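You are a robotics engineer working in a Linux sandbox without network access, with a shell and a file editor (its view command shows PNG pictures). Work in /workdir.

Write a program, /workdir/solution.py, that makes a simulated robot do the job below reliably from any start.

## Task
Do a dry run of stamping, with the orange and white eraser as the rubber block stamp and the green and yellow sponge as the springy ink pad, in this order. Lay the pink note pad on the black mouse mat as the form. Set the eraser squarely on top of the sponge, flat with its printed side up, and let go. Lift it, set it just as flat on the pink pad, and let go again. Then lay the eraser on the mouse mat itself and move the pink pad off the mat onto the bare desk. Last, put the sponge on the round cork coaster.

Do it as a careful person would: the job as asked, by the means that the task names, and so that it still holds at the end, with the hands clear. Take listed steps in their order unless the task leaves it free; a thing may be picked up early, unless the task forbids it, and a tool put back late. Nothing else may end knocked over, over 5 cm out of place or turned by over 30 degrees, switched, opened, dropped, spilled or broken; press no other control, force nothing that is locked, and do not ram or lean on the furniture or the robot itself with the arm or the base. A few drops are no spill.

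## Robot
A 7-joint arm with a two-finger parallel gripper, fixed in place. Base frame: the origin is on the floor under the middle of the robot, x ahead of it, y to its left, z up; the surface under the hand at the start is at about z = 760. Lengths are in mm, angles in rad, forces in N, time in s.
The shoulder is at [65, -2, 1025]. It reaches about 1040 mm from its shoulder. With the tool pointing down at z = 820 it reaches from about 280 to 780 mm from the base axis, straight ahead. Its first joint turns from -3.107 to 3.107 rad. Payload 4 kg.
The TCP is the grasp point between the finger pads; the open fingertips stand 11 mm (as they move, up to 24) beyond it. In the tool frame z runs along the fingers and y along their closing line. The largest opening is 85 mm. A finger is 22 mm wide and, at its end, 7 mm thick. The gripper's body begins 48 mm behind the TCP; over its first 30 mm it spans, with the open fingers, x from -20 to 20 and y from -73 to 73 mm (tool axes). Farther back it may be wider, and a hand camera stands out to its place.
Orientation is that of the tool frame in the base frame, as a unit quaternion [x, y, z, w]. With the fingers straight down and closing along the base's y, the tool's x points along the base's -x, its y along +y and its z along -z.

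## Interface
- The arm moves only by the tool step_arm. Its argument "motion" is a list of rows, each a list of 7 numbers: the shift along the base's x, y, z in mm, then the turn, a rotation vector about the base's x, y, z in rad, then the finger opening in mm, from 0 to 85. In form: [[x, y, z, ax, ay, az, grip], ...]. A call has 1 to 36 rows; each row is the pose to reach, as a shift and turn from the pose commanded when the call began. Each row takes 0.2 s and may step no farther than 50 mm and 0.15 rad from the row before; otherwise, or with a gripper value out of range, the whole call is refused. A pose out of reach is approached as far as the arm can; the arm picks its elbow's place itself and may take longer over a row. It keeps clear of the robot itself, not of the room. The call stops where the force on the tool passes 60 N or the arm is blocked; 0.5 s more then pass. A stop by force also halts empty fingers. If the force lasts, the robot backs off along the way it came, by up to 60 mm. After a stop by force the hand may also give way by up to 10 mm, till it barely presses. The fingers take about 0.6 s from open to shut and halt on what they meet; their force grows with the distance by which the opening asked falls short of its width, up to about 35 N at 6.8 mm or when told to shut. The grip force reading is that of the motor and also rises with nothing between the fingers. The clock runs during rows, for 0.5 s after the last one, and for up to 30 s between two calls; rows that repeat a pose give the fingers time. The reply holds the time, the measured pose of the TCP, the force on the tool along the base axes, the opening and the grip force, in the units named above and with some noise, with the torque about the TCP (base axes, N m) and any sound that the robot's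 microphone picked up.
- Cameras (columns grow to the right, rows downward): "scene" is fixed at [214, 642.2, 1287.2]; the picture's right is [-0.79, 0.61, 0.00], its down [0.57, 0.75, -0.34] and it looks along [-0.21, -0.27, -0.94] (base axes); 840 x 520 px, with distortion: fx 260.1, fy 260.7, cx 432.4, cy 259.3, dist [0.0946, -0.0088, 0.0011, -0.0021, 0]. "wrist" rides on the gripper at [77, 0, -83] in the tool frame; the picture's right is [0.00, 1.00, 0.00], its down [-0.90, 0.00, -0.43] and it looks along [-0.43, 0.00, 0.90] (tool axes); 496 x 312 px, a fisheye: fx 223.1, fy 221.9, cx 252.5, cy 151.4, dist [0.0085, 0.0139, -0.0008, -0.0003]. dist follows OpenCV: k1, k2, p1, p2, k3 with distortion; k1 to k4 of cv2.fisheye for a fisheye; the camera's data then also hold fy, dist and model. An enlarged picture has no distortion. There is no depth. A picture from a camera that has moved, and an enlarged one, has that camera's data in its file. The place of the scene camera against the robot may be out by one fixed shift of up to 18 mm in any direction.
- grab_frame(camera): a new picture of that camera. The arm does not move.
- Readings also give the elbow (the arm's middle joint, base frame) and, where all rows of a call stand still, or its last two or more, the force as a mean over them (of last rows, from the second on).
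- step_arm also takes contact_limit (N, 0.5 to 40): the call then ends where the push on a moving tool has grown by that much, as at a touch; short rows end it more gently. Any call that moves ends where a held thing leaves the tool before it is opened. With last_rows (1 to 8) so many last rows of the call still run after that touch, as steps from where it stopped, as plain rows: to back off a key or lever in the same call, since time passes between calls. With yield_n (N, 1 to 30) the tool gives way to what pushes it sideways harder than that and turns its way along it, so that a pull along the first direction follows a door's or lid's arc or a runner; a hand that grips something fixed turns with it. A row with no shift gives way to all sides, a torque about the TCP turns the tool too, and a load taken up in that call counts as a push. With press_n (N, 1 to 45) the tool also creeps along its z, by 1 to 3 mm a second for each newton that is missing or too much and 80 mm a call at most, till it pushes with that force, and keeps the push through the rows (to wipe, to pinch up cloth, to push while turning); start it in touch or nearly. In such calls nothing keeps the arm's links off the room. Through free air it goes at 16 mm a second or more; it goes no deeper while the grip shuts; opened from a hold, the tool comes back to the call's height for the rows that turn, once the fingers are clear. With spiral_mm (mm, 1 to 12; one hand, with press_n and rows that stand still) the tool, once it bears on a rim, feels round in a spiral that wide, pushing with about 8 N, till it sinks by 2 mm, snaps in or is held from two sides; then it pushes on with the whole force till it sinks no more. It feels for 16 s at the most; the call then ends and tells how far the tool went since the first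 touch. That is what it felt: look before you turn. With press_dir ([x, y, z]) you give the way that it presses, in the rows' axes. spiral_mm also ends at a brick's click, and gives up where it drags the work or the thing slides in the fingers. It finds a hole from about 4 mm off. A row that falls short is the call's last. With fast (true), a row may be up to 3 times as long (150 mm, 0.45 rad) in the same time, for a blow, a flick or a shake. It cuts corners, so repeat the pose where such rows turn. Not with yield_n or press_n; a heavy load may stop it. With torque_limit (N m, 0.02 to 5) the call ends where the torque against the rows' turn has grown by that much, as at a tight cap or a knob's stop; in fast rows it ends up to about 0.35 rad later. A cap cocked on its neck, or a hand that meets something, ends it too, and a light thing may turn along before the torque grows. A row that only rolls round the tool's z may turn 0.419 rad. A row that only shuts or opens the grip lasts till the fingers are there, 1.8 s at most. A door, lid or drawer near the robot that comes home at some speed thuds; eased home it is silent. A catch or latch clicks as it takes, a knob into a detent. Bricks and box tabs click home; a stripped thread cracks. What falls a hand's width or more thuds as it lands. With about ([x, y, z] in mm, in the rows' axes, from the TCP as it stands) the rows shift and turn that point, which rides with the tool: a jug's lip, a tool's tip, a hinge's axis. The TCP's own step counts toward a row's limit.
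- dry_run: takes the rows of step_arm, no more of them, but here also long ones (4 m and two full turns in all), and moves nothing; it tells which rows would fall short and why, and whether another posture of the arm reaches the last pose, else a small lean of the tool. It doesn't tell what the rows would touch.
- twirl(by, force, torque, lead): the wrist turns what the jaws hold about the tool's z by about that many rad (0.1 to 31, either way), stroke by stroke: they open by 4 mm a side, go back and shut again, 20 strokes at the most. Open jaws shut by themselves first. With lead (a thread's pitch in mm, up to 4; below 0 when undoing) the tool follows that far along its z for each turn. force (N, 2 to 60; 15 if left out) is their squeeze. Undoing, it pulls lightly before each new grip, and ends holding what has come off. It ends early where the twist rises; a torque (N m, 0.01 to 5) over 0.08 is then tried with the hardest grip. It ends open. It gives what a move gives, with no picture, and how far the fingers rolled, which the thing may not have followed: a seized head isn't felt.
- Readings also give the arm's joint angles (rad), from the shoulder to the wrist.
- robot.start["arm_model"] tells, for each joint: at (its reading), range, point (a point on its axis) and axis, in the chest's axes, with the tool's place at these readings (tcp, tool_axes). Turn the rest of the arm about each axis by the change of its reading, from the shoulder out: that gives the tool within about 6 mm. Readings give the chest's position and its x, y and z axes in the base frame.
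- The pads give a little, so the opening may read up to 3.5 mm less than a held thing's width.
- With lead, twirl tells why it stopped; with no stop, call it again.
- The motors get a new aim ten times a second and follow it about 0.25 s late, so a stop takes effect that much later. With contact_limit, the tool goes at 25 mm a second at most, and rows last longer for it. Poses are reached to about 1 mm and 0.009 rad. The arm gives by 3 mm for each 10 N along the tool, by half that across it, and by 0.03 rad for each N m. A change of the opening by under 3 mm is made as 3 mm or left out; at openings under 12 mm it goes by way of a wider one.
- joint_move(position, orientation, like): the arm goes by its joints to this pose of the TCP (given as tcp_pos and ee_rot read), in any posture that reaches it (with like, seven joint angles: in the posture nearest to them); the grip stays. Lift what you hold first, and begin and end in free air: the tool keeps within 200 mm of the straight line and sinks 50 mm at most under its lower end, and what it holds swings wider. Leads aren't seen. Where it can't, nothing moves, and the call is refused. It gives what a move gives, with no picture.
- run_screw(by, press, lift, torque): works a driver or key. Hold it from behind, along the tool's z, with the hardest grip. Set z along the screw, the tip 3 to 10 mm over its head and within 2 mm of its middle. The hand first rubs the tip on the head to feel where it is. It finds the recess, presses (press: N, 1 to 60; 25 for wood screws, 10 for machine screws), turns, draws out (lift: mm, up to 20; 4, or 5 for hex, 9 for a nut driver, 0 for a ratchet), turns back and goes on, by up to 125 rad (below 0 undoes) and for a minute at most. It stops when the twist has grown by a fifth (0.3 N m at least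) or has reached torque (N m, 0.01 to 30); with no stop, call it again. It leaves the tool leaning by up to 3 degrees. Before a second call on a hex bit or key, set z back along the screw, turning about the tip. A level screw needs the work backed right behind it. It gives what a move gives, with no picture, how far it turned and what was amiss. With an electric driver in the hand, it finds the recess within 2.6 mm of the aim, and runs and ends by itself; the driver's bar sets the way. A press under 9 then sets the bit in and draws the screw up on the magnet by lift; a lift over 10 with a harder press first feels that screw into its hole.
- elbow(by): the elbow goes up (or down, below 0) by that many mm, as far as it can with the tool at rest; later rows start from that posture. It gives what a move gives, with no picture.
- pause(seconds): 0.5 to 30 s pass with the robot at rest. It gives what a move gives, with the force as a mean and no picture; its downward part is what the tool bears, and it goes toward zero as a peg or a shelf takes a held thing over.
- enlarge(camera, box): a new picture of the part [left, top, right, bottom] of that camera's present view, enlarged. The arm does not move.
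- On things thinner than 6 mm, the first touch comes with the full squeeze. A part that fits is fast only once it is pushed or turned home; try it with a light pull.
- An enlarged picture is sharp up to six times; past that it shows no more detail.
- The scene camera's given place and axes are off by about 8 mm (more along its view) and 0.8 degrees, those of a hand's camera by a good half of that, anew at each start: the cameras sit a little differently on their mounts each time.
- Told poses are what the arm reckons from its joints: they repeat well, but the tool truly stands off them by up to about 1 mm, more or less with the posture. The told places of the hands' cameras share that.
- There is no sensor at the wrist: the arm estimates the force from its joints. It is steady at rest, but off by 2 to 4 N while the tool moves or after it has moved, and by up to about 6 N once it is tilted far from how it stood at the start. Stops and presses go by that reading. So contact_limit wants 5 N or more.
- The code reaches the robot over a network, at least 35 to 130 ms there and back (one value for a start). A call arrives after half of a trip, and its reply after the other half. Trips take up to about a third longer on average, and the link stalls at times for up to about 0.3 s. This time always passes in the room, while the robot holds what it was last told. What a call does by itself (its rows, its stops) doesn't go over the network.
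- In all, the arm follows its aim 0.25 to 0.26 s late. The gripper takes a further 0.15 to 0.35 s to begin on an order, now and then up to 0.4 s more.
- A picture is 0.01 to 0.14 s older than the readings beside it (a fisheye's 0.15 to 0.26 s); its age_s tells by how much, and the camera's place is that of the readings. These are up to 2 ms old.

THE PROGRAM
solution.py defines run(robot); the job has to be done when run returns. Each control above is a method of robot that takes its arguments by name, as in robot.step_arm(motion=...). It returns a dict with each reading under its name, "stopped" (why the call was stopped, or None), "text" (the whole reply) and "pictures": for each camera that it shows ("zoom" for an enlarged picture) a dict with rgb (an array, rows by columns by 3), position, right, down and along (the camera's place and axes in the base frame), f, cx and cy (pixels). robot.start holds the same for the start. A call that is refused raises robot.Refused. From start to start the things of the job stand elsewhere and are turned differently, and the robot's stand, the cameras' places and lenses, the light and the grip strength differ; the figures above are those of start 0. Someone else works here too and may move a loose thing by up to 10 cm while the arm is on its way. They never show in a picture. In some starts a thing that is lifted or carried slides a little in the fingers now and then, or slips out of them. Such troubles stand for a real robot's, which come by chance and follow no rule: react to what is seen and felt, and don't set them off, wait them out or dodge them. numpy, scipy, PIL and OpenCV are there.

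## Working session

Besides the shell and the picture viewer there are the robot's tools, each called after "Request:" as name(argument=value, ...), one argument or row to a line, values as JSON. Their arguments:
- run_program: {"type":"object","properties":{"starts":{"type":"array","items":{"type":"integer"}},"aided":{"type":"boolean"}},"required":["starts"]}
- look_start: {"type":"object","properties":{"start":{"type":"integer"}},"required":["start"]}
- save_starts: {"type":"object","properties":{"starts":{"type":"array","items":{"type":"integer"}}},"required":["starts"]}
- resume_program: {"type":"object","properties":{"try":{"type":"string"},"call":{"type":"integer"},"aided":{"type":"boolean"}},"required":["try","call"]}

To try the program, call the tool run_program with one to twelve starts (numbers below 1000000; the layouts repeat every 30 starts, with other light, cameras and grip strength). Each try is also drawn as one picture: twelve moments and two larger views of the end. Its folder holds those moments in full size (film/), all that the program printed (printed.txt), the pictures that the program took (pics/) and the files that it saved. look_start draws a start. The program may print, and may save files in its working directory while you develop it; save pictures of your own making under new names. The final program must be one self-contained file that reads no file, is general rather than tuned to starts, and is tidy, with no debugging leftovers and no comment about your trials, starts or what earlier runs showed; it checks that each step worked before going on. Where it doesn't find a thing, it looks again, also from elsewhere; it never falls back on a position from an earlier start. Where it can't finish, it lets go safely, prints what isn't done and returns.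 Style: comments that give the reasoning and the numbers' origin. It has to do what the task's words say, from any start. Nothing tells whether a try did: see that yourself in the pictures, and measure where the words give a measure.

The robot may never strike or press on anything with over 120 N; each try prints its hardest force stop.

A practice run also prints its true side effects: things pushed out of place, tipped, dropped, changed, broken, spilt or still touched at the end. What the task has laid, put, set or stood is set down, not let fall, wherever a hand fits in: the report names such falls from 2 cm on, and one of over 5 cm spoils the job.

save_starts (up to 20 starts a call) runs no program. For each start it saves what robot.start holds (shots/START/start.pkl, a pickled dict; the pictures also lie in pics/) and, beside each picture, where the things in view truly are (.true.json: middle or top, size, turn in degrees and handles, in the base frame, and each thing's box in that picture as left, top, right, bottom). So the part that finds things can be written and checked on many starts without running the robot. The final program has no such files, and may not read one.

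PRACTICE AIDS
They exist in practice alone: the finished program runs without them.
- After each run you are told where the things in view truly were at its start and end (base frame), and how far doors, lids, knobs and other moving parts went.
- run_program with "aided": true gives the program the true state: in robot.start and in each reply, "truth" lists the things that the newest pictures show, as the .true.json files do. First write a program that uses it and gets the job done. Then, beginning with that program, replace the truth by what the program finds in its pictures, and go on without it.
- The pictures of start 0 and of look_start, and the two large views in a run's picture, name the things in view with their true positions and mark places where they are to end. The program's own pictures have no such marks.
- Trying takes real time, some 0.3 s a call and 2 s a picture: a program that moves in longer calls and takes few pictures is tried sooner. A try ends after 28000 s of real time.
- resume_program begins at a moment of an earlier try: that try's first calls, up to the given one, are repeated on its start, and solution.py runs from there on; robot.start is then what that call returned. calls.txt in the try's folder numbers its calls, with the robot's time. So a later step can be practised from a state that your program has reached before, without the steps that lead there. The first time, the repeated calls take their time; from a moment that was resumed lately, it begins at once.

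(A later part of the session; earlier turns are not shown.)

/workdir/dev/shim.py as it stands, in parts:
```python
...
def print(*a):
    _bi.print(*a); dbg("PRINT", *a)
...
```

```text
truly, parts that move: space key slides from 0 (shut) to 4 (open) mm: -0 at the start, -0 to -0 on the way, -0 at the end; second alt key slides from 0 (shut) to 4 (open) mm: -0 at the start, -0 to -0 on the way, -0 at the end; fn key slides from 0 (shut) to 4 (open) mm: -0 at the start, -0 to -0 on the way, -0 at the end; m key slides from 0 (shut) to 4 (open) mm: -0 at the start, -0 to -0 on the way, -0 at the end; n key slides from 0 (shut) to 4 (open) mm: -0 at the start, -0 to -0 on the way, -0 at the end; comma key slides from 0 (shut) to 4 (open) mm: -0 at the start, -0 to -0 on the way, -0 at the end; menu key slides from 0 (shut) to 4 (open) mm: -0 at the start, -0 to -0 on the way, -0 at the end; b key slides from 0 (shut) to 4 (open) mm: -0 at the start, -0 to -0 on the way, -0 at the end
Done.

start 107: the program ran to its end; ended at 222 s after 129 calls; force stops 0; side effects: none; picture: runs/017_start107/film.png
truly, at the start (base frame, mm): sticky notes middle [350.0, 350.0, 765.0], turned -45.0 degrees; mouse mat middle [611.0, 268.0, 761.0], turned -46.0 degrees; eraser middle [182.0, 502.0, 766.0], turned 79.0 degrees; sponge middle [700.0, 276.0, 779.0]; plywood desk top [601.0, 460.0, 760.0], turned -45.0 degrees; coaster middle [163.0, 784.0, 763.0], turned -45.0 degrees; alt key middle [177.0, 611.0, 785.0], slid to -0.0 (shut 0.0, open 4.0); space key middle [228.0, 561.0, 785.0], slid to -0.0 (shut 0.0, open 4.0); sys key middle [160.0, 627.0, 785.0], slid to -0.0 (shut 0.0, open 4.0); ctrl key middle [143.0, 644.0, 785.0], slid to -0.0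 (shut 0.0, open 4.0); c key middle [212.0, 603.0, 786.0], slid to -0.0 (shut 0.0, open 4.0); x key middle [198.0, 616.0, 786.0], slid to -0.0 (shut 0.0, open 4.0); v key middle [226.0, 589.0, 786.0], slid to -0.0 (shut 0.0, open 4.0); z key middle [185.0, 629.0, 786.0], slid to -0.0 (shut 0.0, open 4.0); b key middle [239.0, 576.0, 786.0], slid to -0.0 (shut 0.0, open 4.0); n key middle [253.0, 563.0, 786.0], slid to -0.0 (shut 0.0, open 4.0)
truly, at the end (base frame, mm): sticky notes middle [353.0, 348.0, 765.0], turned -44.0 degrees; mouse mat middle [611.0, 268.0, 761.0], turned -46.0 degrees; eraser middle [637.0, 236.0, 769.0], turned -45.0 degrees; sponge middle [162.0, 785.0, 782.0]; plywood desk top [601.0, 460.0, 760.0], turned -45.0 degrees; coaster middle [163.0, 784.0, 763.0], turned -45.0 degrees; right mouse button middle [565.0, 309.0, 789.0], slid to -0.0 (shut 0.0, open 1.0); scroll wheel middle [553.0, 319.0, 786.0], turned to -0.0 degrees (shut 0.0, open 360.0); computer mouse middle [533.0, 294.0, 783.0], turned -45.0 degrees; left mouse button middle [542.0, 329.0, 789.0], slid to -0.0 (shut 0.0, open 1.0); forward thumb button middle [517.0, 323.0, 784.0], slid to -0.0 (shut 0.0, open 1.0); number pad plus key middle [467.0, 393.0, 788.0], slid to -0.0 (shut 0.0, open 4.0); number pad enter key middle [440.0, 366.0, 786.0], slid to -0.0 (shut 0.0, open 4.0); number pad minus key middle [487.0, 413.0, 790.0], slid to -0.0 (shut 0.0, open 4.0); lock key middle [504.0, 430.0, 791.0], slid to -0.0 (shut 0.0, open 4.0); monitor power button middle [706.0, 447.0, 945.0], slid to -0.0 (shut 0.0, open 2.0)
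truly, parts that move: alt key slides from 0 (shut) to 4 (open) mm: -0 at the start, -0 to -0 on the way, -0 at the end; space key slides from 0 (shut) to 4 (open) mm: -0 at the start, -0 to -0 on the way, -0 at the end; sys key slides from 0 (shut) to 4 (open) mm: -0 at the start, -0 to -0 on the way, -0 at the end; ctrl key slides from 0 (shut) to 4 (open) mm: -0 at the start, -0 to -0 on the way, -0 at the end; c key slides from 0 (shut) to 4 (open) mm: -0 at the start, -0 to -0 on the way, -0 at the end; x key slides from 0 (shut) to 4 (open) mm: -0 at the start, -0 to -0 on the way, -0 at the end; v key slides from 0 (shut) to 4 (open) mm: -0 at the start, -0 to -0 on the way, -0 at the end; z key slides from 0 (shut) to 4 (open) mm: -0 at the start, -0 to -0 on the way, -0 at the end
Done.

start 108: the program ran to its end; ended at 246 s after 136 calls; force stops 0; side effects: none; picture: runs/017_start108/film.png
truly, at the start (base frame, mm): sticky notes middle [348.0, 398.0, 765.0], turned 46.0 degrees; mouse mat middle [646.0, 304.0, 761.0], turned -46.0 degrees; eraser middle [264.0, 511.0, 766.0], turned -11.0 degrees; sponge middle [735.0, 311.0, 779.0]; plywood desk top [636.0, 495.0, 760.0], turned -45.0 degrees; coaster middle [104.0, 744.0, 763.0], turned -38.0 degrees; computer mouse middle [568.0, 329.0, 783.0], turned -45.0 degrees; right mouse button middle [600.0, 345.0, 789.0], slid to -0.0 (shut 0.0, open 1.0); left mouse button middle [577.0, 364.0, 789.0], slid to -0.0 (shut 0.0, open 1.0); number pad enter key middle [475.0, 401.0, 786.0], slid to -0.0 (shut 0.0, open 4.0); number pad dot key middle [455.0, 408.0, 785.0], slid to -0.0 (shut 0.0, open 4.0); number pad three key middle [468.0, 421.0, 786.0], slid to -0.0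 (shut 0.0, open 4.0); number pad zero key middle [435.0, 428.0, 785.0], slid to -0.0 (shut 0.0, open 4.0); number pad plus key middle [502.0, 428.0, 788.0], slid to -0.0 (shut 0.0, open 4.0); number pad two key middle [455.0, 435.0, 786.0], slid to -0.0 (shut 0.0, open 4.0); number pad six key middle [482.0, 435.0, 787.0], slid to -0.0 (shut 0.0, open 4.0)
truly, at the end (base frame, mm): sticky notes middle [388.0, 383.0, 765.0], turned 46.0 degrees; mouse mat middle [646.0, 304.0, 761.0], turned -46.0 degrees; eraser middle [654.0, 289.0, 769.0], turned -44.0 degrees; sponge middle [108.0, 744.0, 782.0]; plywood desk top [636.0, 495.0, 760.0], turned -45.0 degrees; coaster middle [104.0, 744.0, 763.0], turned -38.0 degrees; right mouse button middle [600.0, 345.0, 789.0], slid to -0.0 (shut 0.0, open 1.0); scroll wheel middle [589.0, 355.0, 786.0], turned to -0.0 degrees (shut 0.0, open 360.0); computer mouse middle [568.0, 329.0, 783.0], turned -45.0 degrees; left mouse button middle [577.0, 364.0, 789.0], slid to -0.0 (shut 0.0, open 1.0); number pad plus key middle [502.0, 428.0, 788.0], slid to -0.0 (shut 0.0, open 4.0); number pad enter key middle [475.0, 401.0, 786.0], slid to -0.0 (shut 0.0, open 4.0); number pad minus key middle [522.0, 449.0, 790.0], slid to -0.0 (shut 0.0, open 4.0); lock key middle [539.0, 466.0, 791.0], slid to -0.0 (shut 0.0, open 4.0); number pad six key middle [482.0, 435.0, 787.0], slid to -0.0 (shut 0.0, open 4.0); number pad three key middle [468.0, 421.0, 786.0], slid to -0.0 (shut 0.0, open 4.0)
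truly, parts that move: right mouse button slides from 0 (shut) to 1 (open) mm: -0 at the start, -0 to -0 on the way, -0 at the end; left mouse button slides from 0 (shut) to 1 (open) mm: -0 at the start, -0 to -0 on the way, -0 at the end; number pad enter key slides from 0 (shut) to 4 (open) mm: -0 at the start, -0 to -0 on the way, -0 at the end; number pad dot key slides from 0 (shut) to 4 (open) mm: -0 at the start, -0 to -0 on the way, -0 at the end; number pad three key slides from 0 (shut) to 4 (open) mm: -0 at the start, -0 to -0 on the way, -0 at the end; number pad zero key slides from 0 (shut) to 4 (open) mm: -0 at the start, -0 to -0 on the way, -0 at the end; number pad plus key slides from 0 (shut) to 4 (open) mm: -0 at the start, -0 to -0 on the way, -0 at the end; number pad two key slides from 0 (shut) to 4 (open) mm: -0 at the start, -0 to -0 on the way, -0 at the end
Mishap: the eraser is no longer where it was
Done.

start 109: the program ran to its end; ended at 220 s after 128 calls; force stops 0; side effects: none; picture: runs/017_start109/film.png
truly, at the start (base frame, mm): sticky notes middle [350.0, 350.0, 765.0], turned -45.0 degrees; mouse mat middle [611.0, 268.0, 761.0], turned -46.0 degrees; eraser middle [256.0, 460.0, 766.0], turned -58.0 degrees; sponge middle [700.0, 276.0, 779.0]; plywood desk top [601.0, 460.0, 760.0], turned -45.0 degrees; coaster middle [34.0, 691.0, 763.0], turned -134.0 degrees; alt key middle [177.0, 611.0, 785.0], slid to -0.0 (shut 0.0, open 4.0); sys key middle [160.0, 627.0, 785.0], slid to -0.0 (shut 0.0, open 4.0); space key middle [228.0, 561.0, 785.0], slid to -0.0 (shut 0.0, open 4.0); ctrl key middle [143.0, 644.0, 785.0], slid to -0.0 (shut 0.0, open 4.0); x key middle [198.0, 616.0, 786.0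], slid to -0.0 (shut 0.0, open 4.0); c key middle [212.0, 603.0, 786.0], slid to -0.0 (shut 0.0, open 4.0); z key middle [185.0, 629.0, 786.0], slid to -0.0 (shut 0.0, open 4.0); v key middle [226.0, 589.0, 786.0], slid to -0.0 (shut 0.0, open 4.0); b key middle [239.0, 576.0, 786.0], slid to -0.0 (shut 0.0, open 4.0); shift key middle [163.0, 651.0, 786.0], slid to -0.0 (shut 0.0, open 4.0)
truly, at the end (base frame, mm): sticky notes middle [315.0, 386.0, 765.0], turned -45.0 degrees; mouse mat middle [611.0, 268.0, 761.0], turned -46.0 degrees; eraser middle [642.0, 229.0, 769.0], turned -45.0 degrees; sponge middle [40.0, 692.0, 782.0]; plywood desk top [601.0, 460.0, 760.0], turned -45.0 degrees; coaster middle [34.0, 691.0, 763.0], turned -134.0 degrees; right mouse button middle [565.0, 309.0, 789.0], slid to -0.0 (shut 0.0, open 1.0); scroll wheel middle [553.0, 319.0, 786.0], turned to -0.0 degrees (shut 0.0, open 360.0); computer mouse middle [533.0, 294.0, 783.0], turned -45.0 degrees; left mouse button middle [542.0, 329.0, 789.0], slid to -0.0 (shut 0.0, open 1.0); back thumb button middle [506.0, 311.0, 784.0], slid to -0.0 (shut 0.0, open 1.0); forward thumb button middle [517.0, 323.0, 784.0], slid to -0.0 (shut 0.0, open 1.0); number pad plus key middle [467.0, 393.0, 788.0], slid to -0.0 (shut 0.0, open 4.0); number pad enter key middle [440.0, 366.0, 786.0], slid to -0.0 (shut 0.0, open 4.0); computer glass door middle [834.0, 225.0, 996.0], turned to 0.0 degrees (shut 0.0, open 48.0); number pad minus key middle [487.0, 413.0, 790.0], slid to -0.0 (shut 0.0, open 4.0)
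truly, parts that move: alt key slides from 0 (shut) to 4 (open) mm: -0 at the start, -0 to -0 on the way, -0 at the end; sys key slides from 0 (shut) to 4 (open) mm: -0 at the start, -0 to -0 on the way, -0 at the end; space key slides from 0 (shut) to 4 (open) mm: -0 at the start, -0 to -0 on the way, -0 at the end; ctrl key slides from 0 (shut) to 4 (open) mm: -0 at the start, -0 to -0 on the way, -0 at the end; x key slides from 0 (shut) to 4 (open) mm: -0 at the start, -0 to -0 on the way, -0 at the end; c key slides from 0 (shut) to 4 (open) mm: -0 at the start, -0 to -0 on the way, -0 at the end; z key slides from 0 (shut) to 4 (open) mm: -0 at the start, -0 to -0 on the way, -0 at the end; v key slides from 0 (shut) to 4 (open) mm: -0 at the start, -0 to -0 on the way, -0 at the end
Done.

start 110: the program ran to its end; ended at 225 s after 127 calls; force stops 0; side effects: none; picture: runs/017_start110/film.png
truly, at the start (base frame, mm): sticky notes middle [350.0, 350.0, 765.0], turned -45.0 degrees; mouse mat middle [611.0, 268.0, 761.0], turned -46.0 degrees; eraser middle [193.0, 514.0, 766.0], turned -43.0 degrees; sponge middle [700.0, 276.0, 779.0]; plywood desk top [601.0, 460.0, 760.0], turned -45.0 degrees; coaster middle [226.0, 865.0, 763.0], turned 48.0 degrees; alt key middle [177.0, 611.0, 785.0], slid to -0.0 (shut 0.0, open 4.0); space key middle [228.0, 560.0, 785.0], slid to -0.0 (shut 0.0, open 4.0); sys key middle [160.0, 627.0, 785.0], slid to -0.0 (shut 0.0, open 4.0); ctrl key middle [143.0, 644.0, 785.0], slid to -0.0 (shut 0.0, open 4.0); c key middle [212.0, 602.0, 786.0], slid to -0.0 (shut 0.0, open 4.0); x key middle [199.0, 616.0, 786.0], slid to -0.0 (shut 0.0, open 4.0); z key middle [185.0, 629.0, 786.0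], slid to -0.0 (shut 0.0, open 4.0); b key middle [239.0, 576.0, 786.0], slid to -0.0 (shut 0.0, open 4.0); n key middle [253.0, 562.0, 786.0], slid to -0.0 (shut 0.0, open 4.0); shift key middle [163.0, 651.0, 786.0], slid to -0.0 (shut 0.0, open 4.0)
truly, at the end (base frame, mm): sticky notes middle [319.0, 384.0, 765.0], turned -45.0 degrees; mouse mat middle [611.0, 268.0, 761.0], turned -46.0 degrees; eraser middle [634.0, 236.0, 769.0], turned -45.0 degrees; sponge middle [230.0, 867.0, 782.0]; plywood desk top [601.0, 460.0, 760.0], turned -45.0 degrees; coaster middle [226.0, 865.0, 763.0], turned 48.0 degrees; right mouse button middle [565.0, 309.0, 789.0], slid to -0.0 (shut 0.0, open 1.0); scroll wheel middle [554.0, 319.0, 786.0], turned to -0.0 degrees (shut 0.0, open 360.0); computer mouse middle [533.0, 294.0, 783.0], turned -45.0 degrees; left mouse button middle [542.0, 329.0, 789.0], slid to -0.0 (shut 0.0, open 1.0); forward thumb button middle [517.0, 323.0, 784.0], slid to -0.0 (shut 0.0, open 1.0); number pad enter key middle [440.0, 366.0, 786.0], slid to -0.0 (shut 0.0, open 4.0); number pad plus key middle [467.0, 393.0, 788.0], slid to -0.0 (shut 0.0, open 4.0); number pad minus key middle [487.0, 413.0, 790.0], slid to -0.0 (shut 0.0, open 4.0); lock key middle [504.0, 430.0, 791.0], slid to -0.0 (shut 0.0, open 4.0); number pad three key middle [433.0, 386.0, 786.0], slid to -0.0 (shut 0.0, open 4.0)
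truly, parts that move: alt key slides from 0 (shut) to 4 (open) mm: -0 at the start, -0 to -0 on the way, -0 at the end; space key slides from 0 (shut) to 4 (open) mm: -0 at the start, -0 to -0 on the way, -0 at the end; sys key slides from 0 (shut) to 4 (open) mm: -0 at the start, -0 to -0 on the way, -0 at the end; ctrl key slides from 0 (shut) to 4 (open) mm: -0 at the start, -0 to -0 on the way, -0 at the end; c key slides from 0 (shut) to 4 (open) mm: -0 at the start, -0 to -0 on the way, -0 at the end; x key slides from 0 (shut) to 4 (open) mm: -0 at the start, -0 to -0 on the way, -0 at the end; z key slides from 0 (shut) to 4 (open) mm: -0 at the start, -0 to -0 on the way, -0 at the end; b key slides from 0 (shut) to 4 (open) mm: -0 at the start, -0 to -0 on the way, -0 at the end
Done.

start 111: the program ran to its end; ended at 214 s after 127 calls; force stops 0; side effects: none; picture: runs/017_start111/film.png
truly, at the start (base frame, mm): sticky notes middle [279.0, 350.0, 765.0], turned -45.0 degrees; mouse mat middle [540.0, 268.0, 761.0], turned -46.0 degrees; eraser middle [191.0, 431.0, 766.0], turned -45.0 degrees; sponge middle [629.0, 276.0, 779.0]; plywood desk top [530.0, 460.0, 760.0], turned -45.0 degrees; coaster middle [4.0, 716.0, 763.0], turned 41.0 degrees; left mouse button middle [471.0, 329.0, 789.0], slid to -0.0 (shut 0.0, open 1.0); computer mouse middle [462.0, 294.0, 783.0], turned -45.0 degrees; scroll wheel middle [483.0, 319.0, 786.0], turned to -0.0 degrees (shut 0.0, open 360.0); right mouse button middle [494.0, 309.0, 789.0], slid to -0.0 (shut 0.0, open 1.0); number pad enter key middle [369.0, 366.0, 786.0], slid to -0.0 (shut 0.0, open 4.0); number pad dot key middle [349.0, 372.0, 785.0], slid to -0.0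 (shut 0.0, open 4.0); number pad plus key middle [396.0, 393.0, 788.0], slid to -0.0 (shut 0.0, open 4.0); number pad three key middle [362.0, 386.0, 786.0], slid to -0.0 (shut 0.0, open 4.0); number pad six key middle [376.0, 399.0, 787.0], slid to -0.0 (shut 0.0, open 4.0); number pad minus key middle [416.0, 413.0, 790.0], slid to -0.0 (shut 0.0, open 4.0)
truly, at the end (base frame, mm): sticky notes middle [281.0, 349.0, 765.0], turned -45.0 degrees; mouse mat middle [540.0, 268.0, 761.0], turned -46.0 degrees; eraser middle [560.0, 241.0, 769.0], turned 135.0 degrees; sponge middle [7.0, 714.0, 782.0]; plywood desk top [530.0, 460.0, 760.0], turned -45.0 degrees; coaster middle [4.0, 716.0, 763.0], turned 41.0 degrees; right mouse button middle [494.0, 309.0, 789.0], slid to -0.0 (shut 0.0, open 1.0); scroll wheel middle [483.0, 319.0, 786.0], turned to -0.0 degrees (shut 0.0, open 360.0); computer mouse middle [462.0, 294.0, 783.0], turned -45.0 degrees; left mouse button middle [471.0, 329.0, 789.0], slid to -0.0 (shut 0.0, open 1.0); forward thumb button middle [446.0, 323.0, 784.0], slid to -0.0 (shut 0.0, open 1.0); number pad plus key middle [396.0, 393.0, 788.0], slid to -0.0 (shut 0.0, open 4.0); number pad enter key middle [369.0, 366.0, 786.0], slid to -0.0 (shut 0.0, open 4.0); number pad minus key middle [416.0, 413.0, 790.0], slid to -0.0 (shut 0.0, open 4.0); lock key middle [433.0, 430.0, 791.0], slid to -0.0 (shut 0.0, open 4.0); number pad six key middle [376.0, 399.0, 787.0], slid to -0.0 (shut 0.0, open 4.0)
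truly, parts that move: left mouse button slides from 0 (shut) to 1 (open) mm: -0 at the start, -0 to -0 on the way, -0 at the end; scroll wheel turns from 0 (shut) to 360 (open) degrees: -0 at the start, -0 to -0 on the way, -0 at the end; right mouse button slides from 0 (shut) to 1 (open) mm: -0 at the start, -0 to -0 on the way, -0 at the end; number pad enter key slides from 0 (shut) to 4 (open) mm: -0 at the start, -0 to -0 on the way, -0 at the end; number pad dot key slides from 0 (shut) to 4 (open) mm: -0 at the start, -0 to -0 on the way, -0 at the end; number pad plus key slides from 0 (shut) to 4 (open) mm: -0 at the start, -0 to -0 on the way, -0 at the end; number pad three key slides from 0 (shut) to 4 (open) mm: -0 at the start, -0 to -0 on the way, -0 at the end; number pad six key slides from 0 (shut) to 4 (open) mm: -0 at the start, -0 to -0 on the way, -0 at the end
Done.
```

View /workdir/runs/017_start105/film.png

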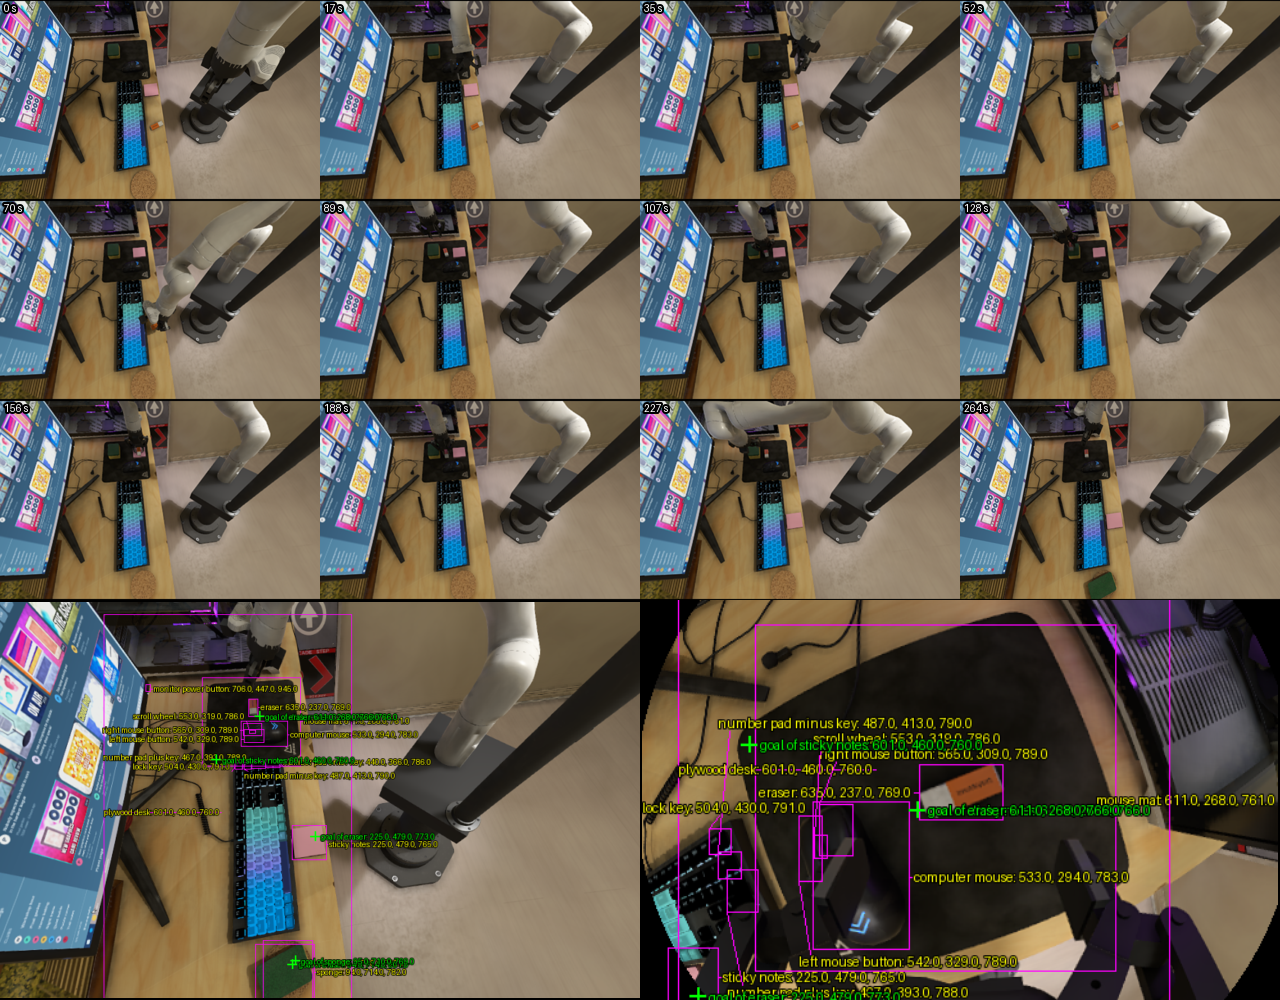

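```bash
cd /workdir; ls runs/017_start105 runs/017_start105/film; ls runs/017_start105/pics | head -100 | tr '\n' ' '; sed -n 1,12p runs/017_start105/calls.txt | cut -c1-250
```

```text
runs/017_start105:
calls.txt
film
film.png
pics
printed.txt
solution.py

runs/017_start105/film:
00_0s.png
01_17s.png
02_35s.png
03_52s.png
04_70s.png
05_89s.png
06_107s.png
07_128s.png
08_156s.png
09_188s.png
10_227s.png
11_264s.png
000_scene.json 000_scene.png 000_wrist.json 000_wrist.png 004_zoom.json 004_zoom.png 006_zoom.json 006_zoom.png 009_zoom.json 009_zoom.png 012_zoom.json 012_zoom.png 016_zoom.json 016_zoom.png 022_zoom.json 022_zoom.png 024_zoom.json 024_zoom.png 028_zoom.json 028_zoom.png 029_zoom.json 029_zoom.png 033_zoom.json 033_zoom.png 037_zoom.json 037_zoom.png 043_zoom.json 043_zoom.png 050_zoom.json 050_zoom.png 054_zoom.json 054_zoom.png 060_zoom.json 060_zoom.png 063_zoom.json 063_zoom.png 070_zoom.json 070_zoom.png 073_zoom.json 073_zoom.png 077_zoom.json 077_zoom.png 083_zoom.json 083_zoom.png 084_zoom.json 084_zoom.png 086_zoom.json 086_zoom.png 092_zoom.json 092_zoom.png 096_zoom.json 096_zoom.png 102_zoom.json 102_zoom.png 104_zoom.json 104_zoom.png 106_zoom.json 106_zoom.png 112_zoom.json 112_zoom.png 114_zoom.json 114_zoom.png 119_zoom.json 119_zoom.png 125_zoom.json 125_zoom.png 131_zoom.json 131_zoom.png 133_zoom.json 133_zoom.png 137_zoom.json 137_zoom.png 142_zoom.json 142_zoom.png 148_zoom.json 148_zoom.png 152_zoom.json 152_zoom.png 157_zoom.json 157_zoom.png 163_zoom.json 163_zoom.png 165_zoom.json 165_zoom.png 167_zoom.json 167_zoom.png 171_zoom.json 171_zoom.png 178_zoom.json 178_zoom.png 180_zoom.json 180_zoom.png 185_zoom.json 185_zoom.png 187_zoom.json 187_zoom.png 190_zoom.json 190_zoom.png 192_zoom.json 192_zoom.png 1 1.6 s step_arm
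2 5.3 s step_arm
3 5.4 s enlarge
4 7.1 s step_arm
5 7.1 s enlarge
6 10.9 s step_arm
7 11.0 s enlarge
8 16.8 s step_arm
9 16.9 s enlarge
10 20.4 s elbow
11 23.8 s step_arm
12 23.9 s enlarge
```

```bash
cd /workdir; cat runs/017_start105/pics/077_zoom.json; echo; awk '{printf "%s:%s:%s ", $1,$2,substr($4,1,2)}' runs/017_start105/calls.txt; echo; for s in 100 101 102 103 104 105 106 107 108 109 110 111; do echo $s $(ls runs/017_start$s/pics/*zoom.png | wc -l) $(grep -c enlarge runs/017_start$s/calls.txt); done
```

```text
{"position": [687.9, 204.7, 915.2], "right": [-0.5669, -0.8238, 0.0021], "down": [-0.8078, 0.5564, 0.1946], "along": [-0.1614, 0.1086, -0.9809], "f": 299.8, "cx": 247.8, "cy": 245.2, "age_s": 0.183}
1:1.6:st 2:5.3:st 3:5.4:en 4:7.1:st 5:7.1:en 6:10.9:st 7:11.0:en 8:16.8:st 9:16.9:en 10:20.4:el 11:23.8:st 12:23.9:en 13:25.7:st 14:29.2:st 15:30.6:st 16:32.1:st 17:32.1:en 18:33.7:st 19:33.8:en 20:34.7:el 21:35.6:st 22:35.7:en 23:36.0:en 24:37.4:el 25:39.7:st 26:39.8:en 27:42.7:st 28:46.4:st 29:46.5:en 30:47.7:st 31:50.3:st 32:52.0:st 33:53.1:st 34:53.2:en 35:57.7:st 36:60.4:st 37:61.5:st 38:63.1:st 39:63.2:en 40:67.0:st 41:70.4:st 42:70.5:en 43:71.7:st 44:74.3:st 45:76.1:st 46:77.3:st 47:77.3:en 48:83.8:st 49:83.9:en 50:86.4:st 51:87.7:st 52:89.3:st 53:91.1:el 54:93.7:st 55:93.7:en 56:95.3:st 57:95.4:en 58:98.2:st 59:101.4:st 60:101.4:en 61:102.8:st 62:105.5:st 63:107.5:st 64:108.6:st 65:108.7:en 66:109.2:en 67:111.4:st 68:111.5:en 69:113.0:st 70:115.4:st 71:116.5:st 72:118.1:st 73:118.1:en 74:119.8:st 75:121.6:st 76:121.7:en 77:123.0:st 78:125.5:st 79:127.3:st 80:128.5:st 81:128.6:en 82:130.1:st 83:130.2:en 84:133.4:st 85:133.5:en 86:134.9:st 87:137.4:st 88:138.5:st 89:140.1:st 90:140.2:en 91:143.9:st 92:144.0:en 93:146.2:el 94:149.6:st 95:152.4:st 96:152.4:en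 97:153.8:st 98:156.4:st 99:158.2:st 100:159.4:st 101:159.4:en 102:161.7:st 103:162.6:st 104:164.2:st 105:167.6:st 106:167.6:en 107:169.7:st 108:169.8:en 109:173.2:st 110:176.4:st 111:176.4:en 112:177.9:st 113:180.4:st 114:182.7:st 115:183.8:st 116:183.9:en 117:185.4:st 118:188.0:st 119:189.2:st 120:190.7:st 121:190.8:en 122:194.7:st 123:198.3:st 124:198.3:en 125:199.6:st 126:202.0:st 127:204.1:st 128:205.2:st 129:205.3:en 130:211.4:st 131:213.5:st 132:214.5:st 133:216.0:st 134:216.1:en 135:219.2:st 136:219.3:en 137:221.7:st 138:221.7:en 139:226.9:st 140:230.3:st 141:230.3:en 142:231.6:st 143:235.6:st 144:236.9:st 145:238.1:st 146:246.0:st 147:246.1:en 148:249.0:st 149:249.1:en 150:250.6:st 151:252.9:st 152:254.3:st 153:255.8:st 154:255.9:en 155:257.8:st 156:257.8:en 157:260.5:st 158:260.6:en 159:264.2:st 160:264.2:en 
100 42 42
101 39 39
102 39 39
103 39 39
104 42 42
105 48 48
106 39 39
107 39 39
108 42 42
109 39 39
110 39 39
111 39 39
```

```bash
cd /workdir; cat > dev/rel.py <<'EOF'
"""Montage of the pictures taken right after each release."""
import sys, glob, cv2, numpy as np
rows=[]
for d in sys.argv[2:]:
    calls=[l.split() for l in open(d+'/calls.txt')]
    t=[float(c[1]) for c in calls]; k=[c[3][:2] for c in calls]
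    pics=sorted(glob.glob(d+'/pics/*zoom.png')); n=-1; got=[]
    for i in range(len(k)):
        if k[i]!='en': continue
        n+=1
        if i>4 and k[i-1]==k[i-2]==k[i-3]=='st' and 1.35<t[i-1]-t[i-2]<1.95 and 0.75<t[i-2]-t[i-3]<1.5 and t[i]>45:
            im=cv2.imread(pics[n]); h,w=im.shape[:2]
            im=cv2.resize(im[int(.05*h):int(.75*h),int(.15*w):int(.85*w)],(200,200),interpolation=cv2.INTER_AREA)
            im=(255*(im/255.)**0.75).astype(np.uint8)
            cv2.putText(im,f"{d[-3:]} {t[i]:.0f}s",(3,14),0,0.45,(255,255,0),1); got.append(im)
    rows.append(got)
m=max(map(len,rows))
cv2.imwrite(sys.argv[1],np.vstack([np.hstack(r+[np.zeros((200,200,3),np.uint8)]*(m-len(r))) for r in rows]))
print([len(r) for r in rows])
EOF
python3 dev/rel.py dev/v.png runs/017_start10[0-5]; python3 dev/rel.py dev/v2.png runs/017_start10[6-9] runs/017_start11[01]
```

```text
[6, 6, 6, 6, 6, 6]
[5, 6, 6, 6, 6, 6]
```

View /workdir/dev/v.png

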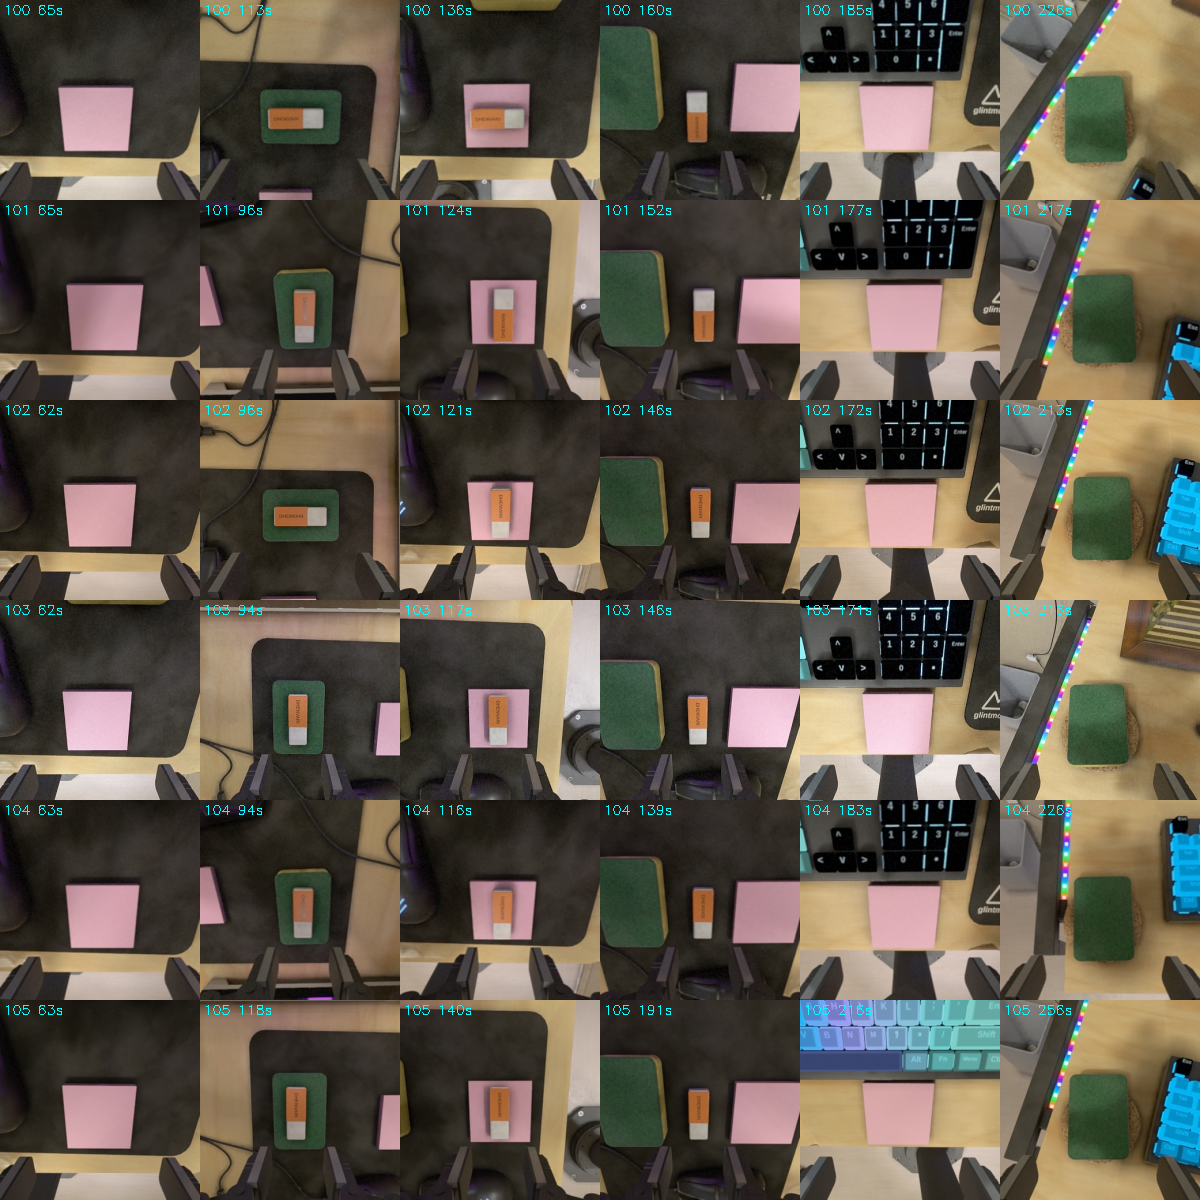

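View /workdir/dev/v2.png

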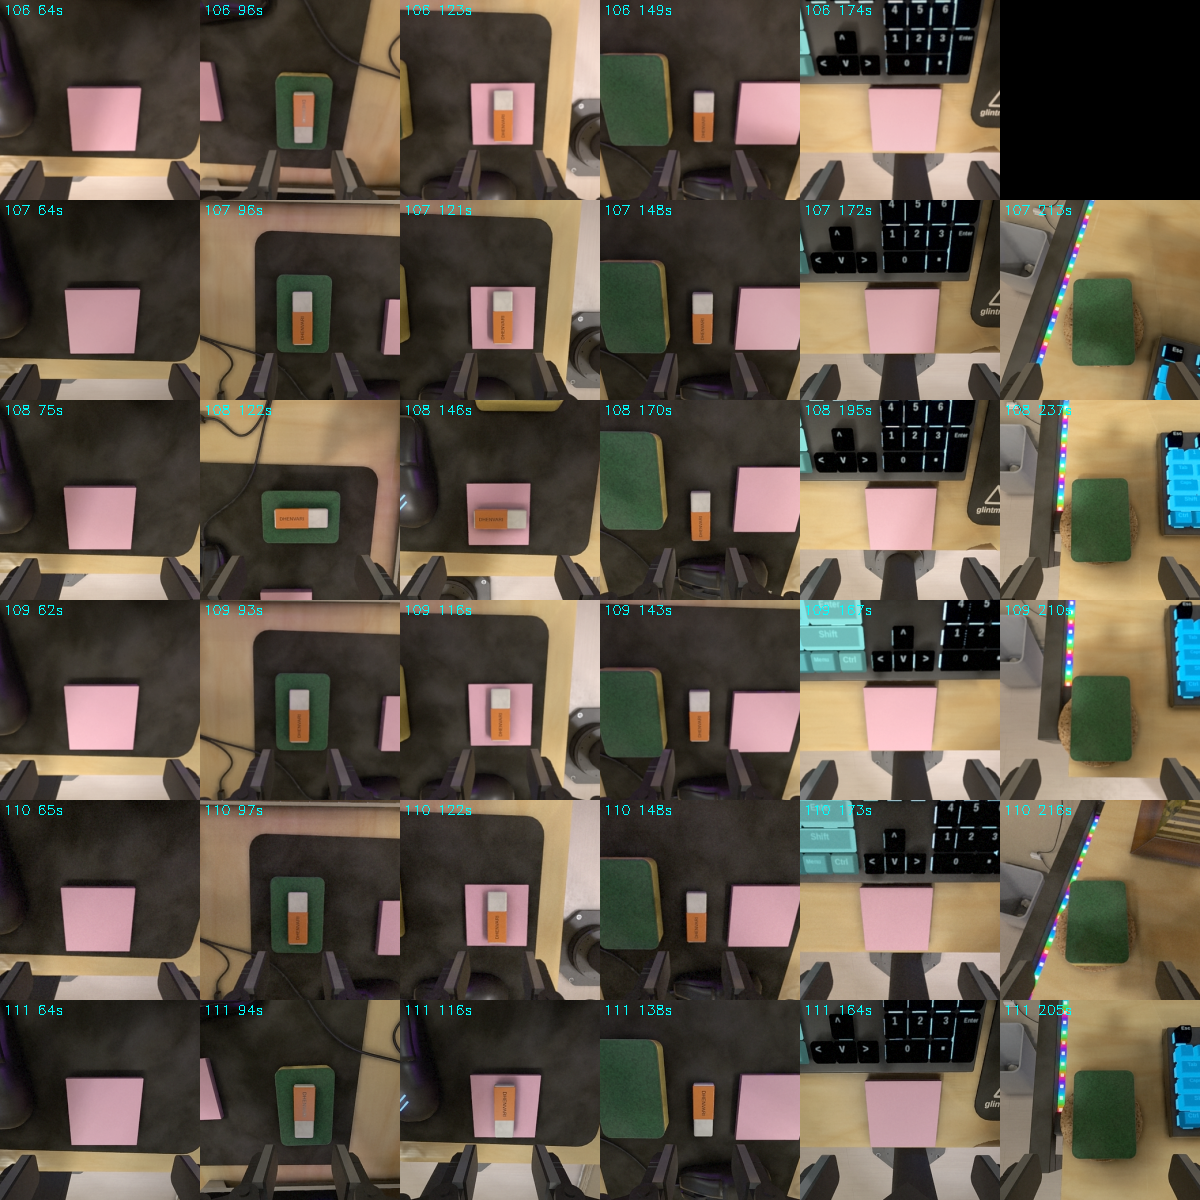

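```bash
cd /workdir; tail -14 runs/017_start106/calls.txt | tr '\n' ';'; echo; awk '$2>140 && $2<186 {printf "%s:%s:%s ", $1,$2,substr($4,1,2)}' runs/017_start104/calls.txt; echo; python3 - <<'EOF'
import glob, cv2, numpy as np
def tiles(s, lo, hi):
    d=f'runs/017_start{s}'
    t=[float(l.split()[1]) for l in open(d+'/calls.txt') if 'enlarge' in l]
    out=[]
    for ti,p in zip(t,sorted(glob.glob(d+'/pics/*zoom.png'))):
        if lo<=ti<=hi:
            im=cv2.imread(p); sc=240/max(im.shape[:2]); im=cv2.resize(im,None,fx=sc,fy=sc,interpolation=cv2.INTER_AREA)
            c=np.zeros((240,240,3),np.uint8); c[:im.shape[0],:im.shape[1]]=im[:240,:240]
            c=(255*(c/255.)**0.75).astype(np.uint8)
            cv2.putText(c,f"{s} {ti:.0f}s",(3,14),0,0.45,(255,255,0),1); out.append(c)
    return (out+[np.zeros((240,240,3),np.uint8)]*5)[:5]
cv2.imwrite('dev/v.png',np.vstack([np.hstack(tiles(*a)) for a in [(106,206,230),(104,145,180),(105,76,102),(105,152,180)]]))
EOF
```

```text
113 207.0 s enlarge;114 210.1 s step_arm;115 210.3 s enlarge;116 211.7 s step_arm;117 214.1 s step_arm;118 216.1 s step_arm;119 217.7 s step_arm;120 217.8 s enlarge;121 219.9 s step_arm;122 220.0 s enlarge;123 223.4 s step_arm;124 223.5 s enlarge;125 226.4 s step_arm;126 226.5 s enlarge;
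88:141.8:el 89:145.1:st 90:148.6:st 91:148.7:en 92:150.0:st 93:152.5:st 94:153.7:st 95:154.8:st 96:154.8:en 97:156.6:st 98:157.7:st 99:159.3:st 100:160.8:st 101:160.9:en 102:162.9:st 103:166.5:st 104:166.5:en 105:167.8:st 106:170.3:st 107:172.3:st 108:173.4:st 109:173.5:en 110:177.6:st 111:180.3:st 112:181.5:st 113:183.0:st 114:183.1:en 
```

View /workdir/dev/v.png

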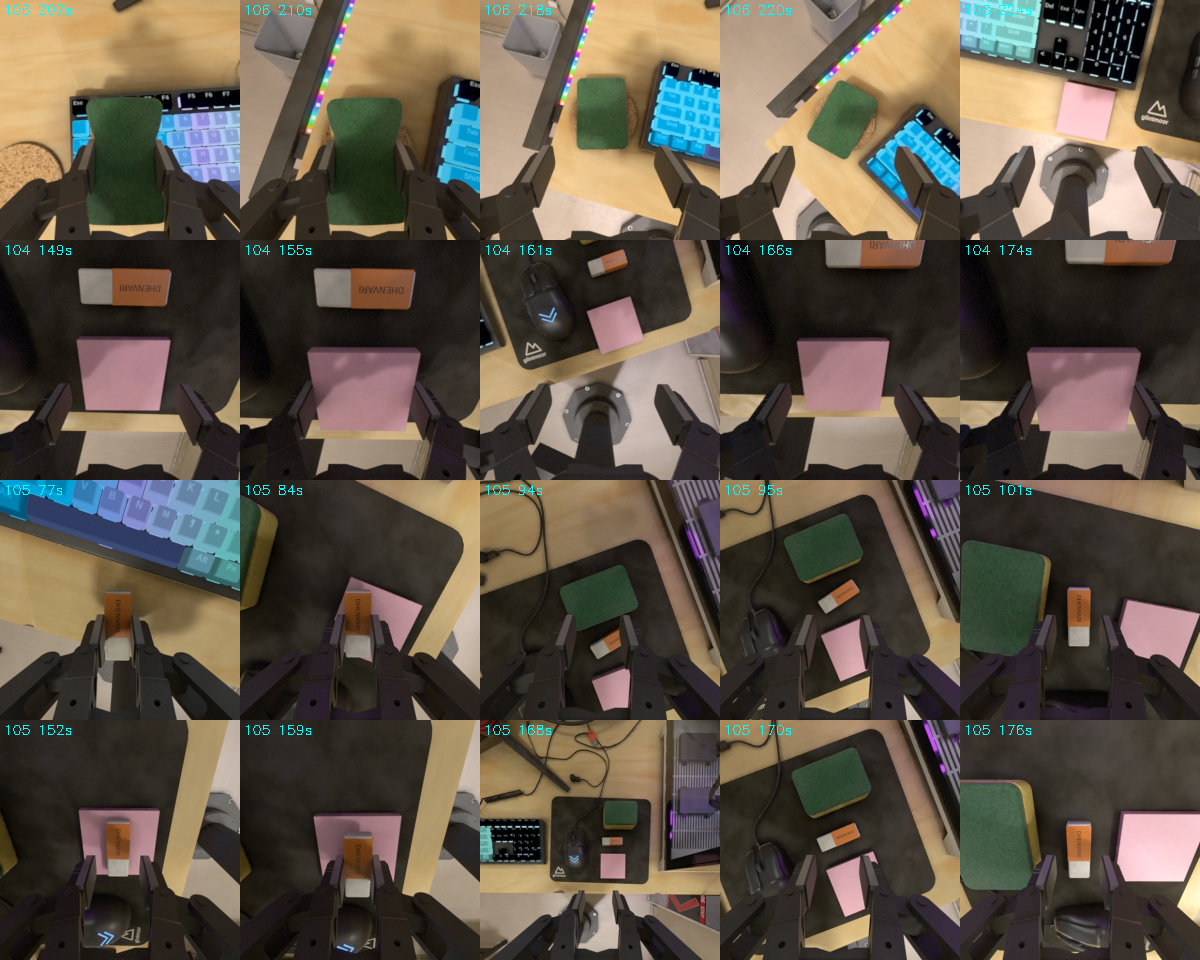

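```bash
cd /workdir; md5sum solution.py
```

```text
863ca102602b0825df9a27dd6efbe46f  solution.py
```

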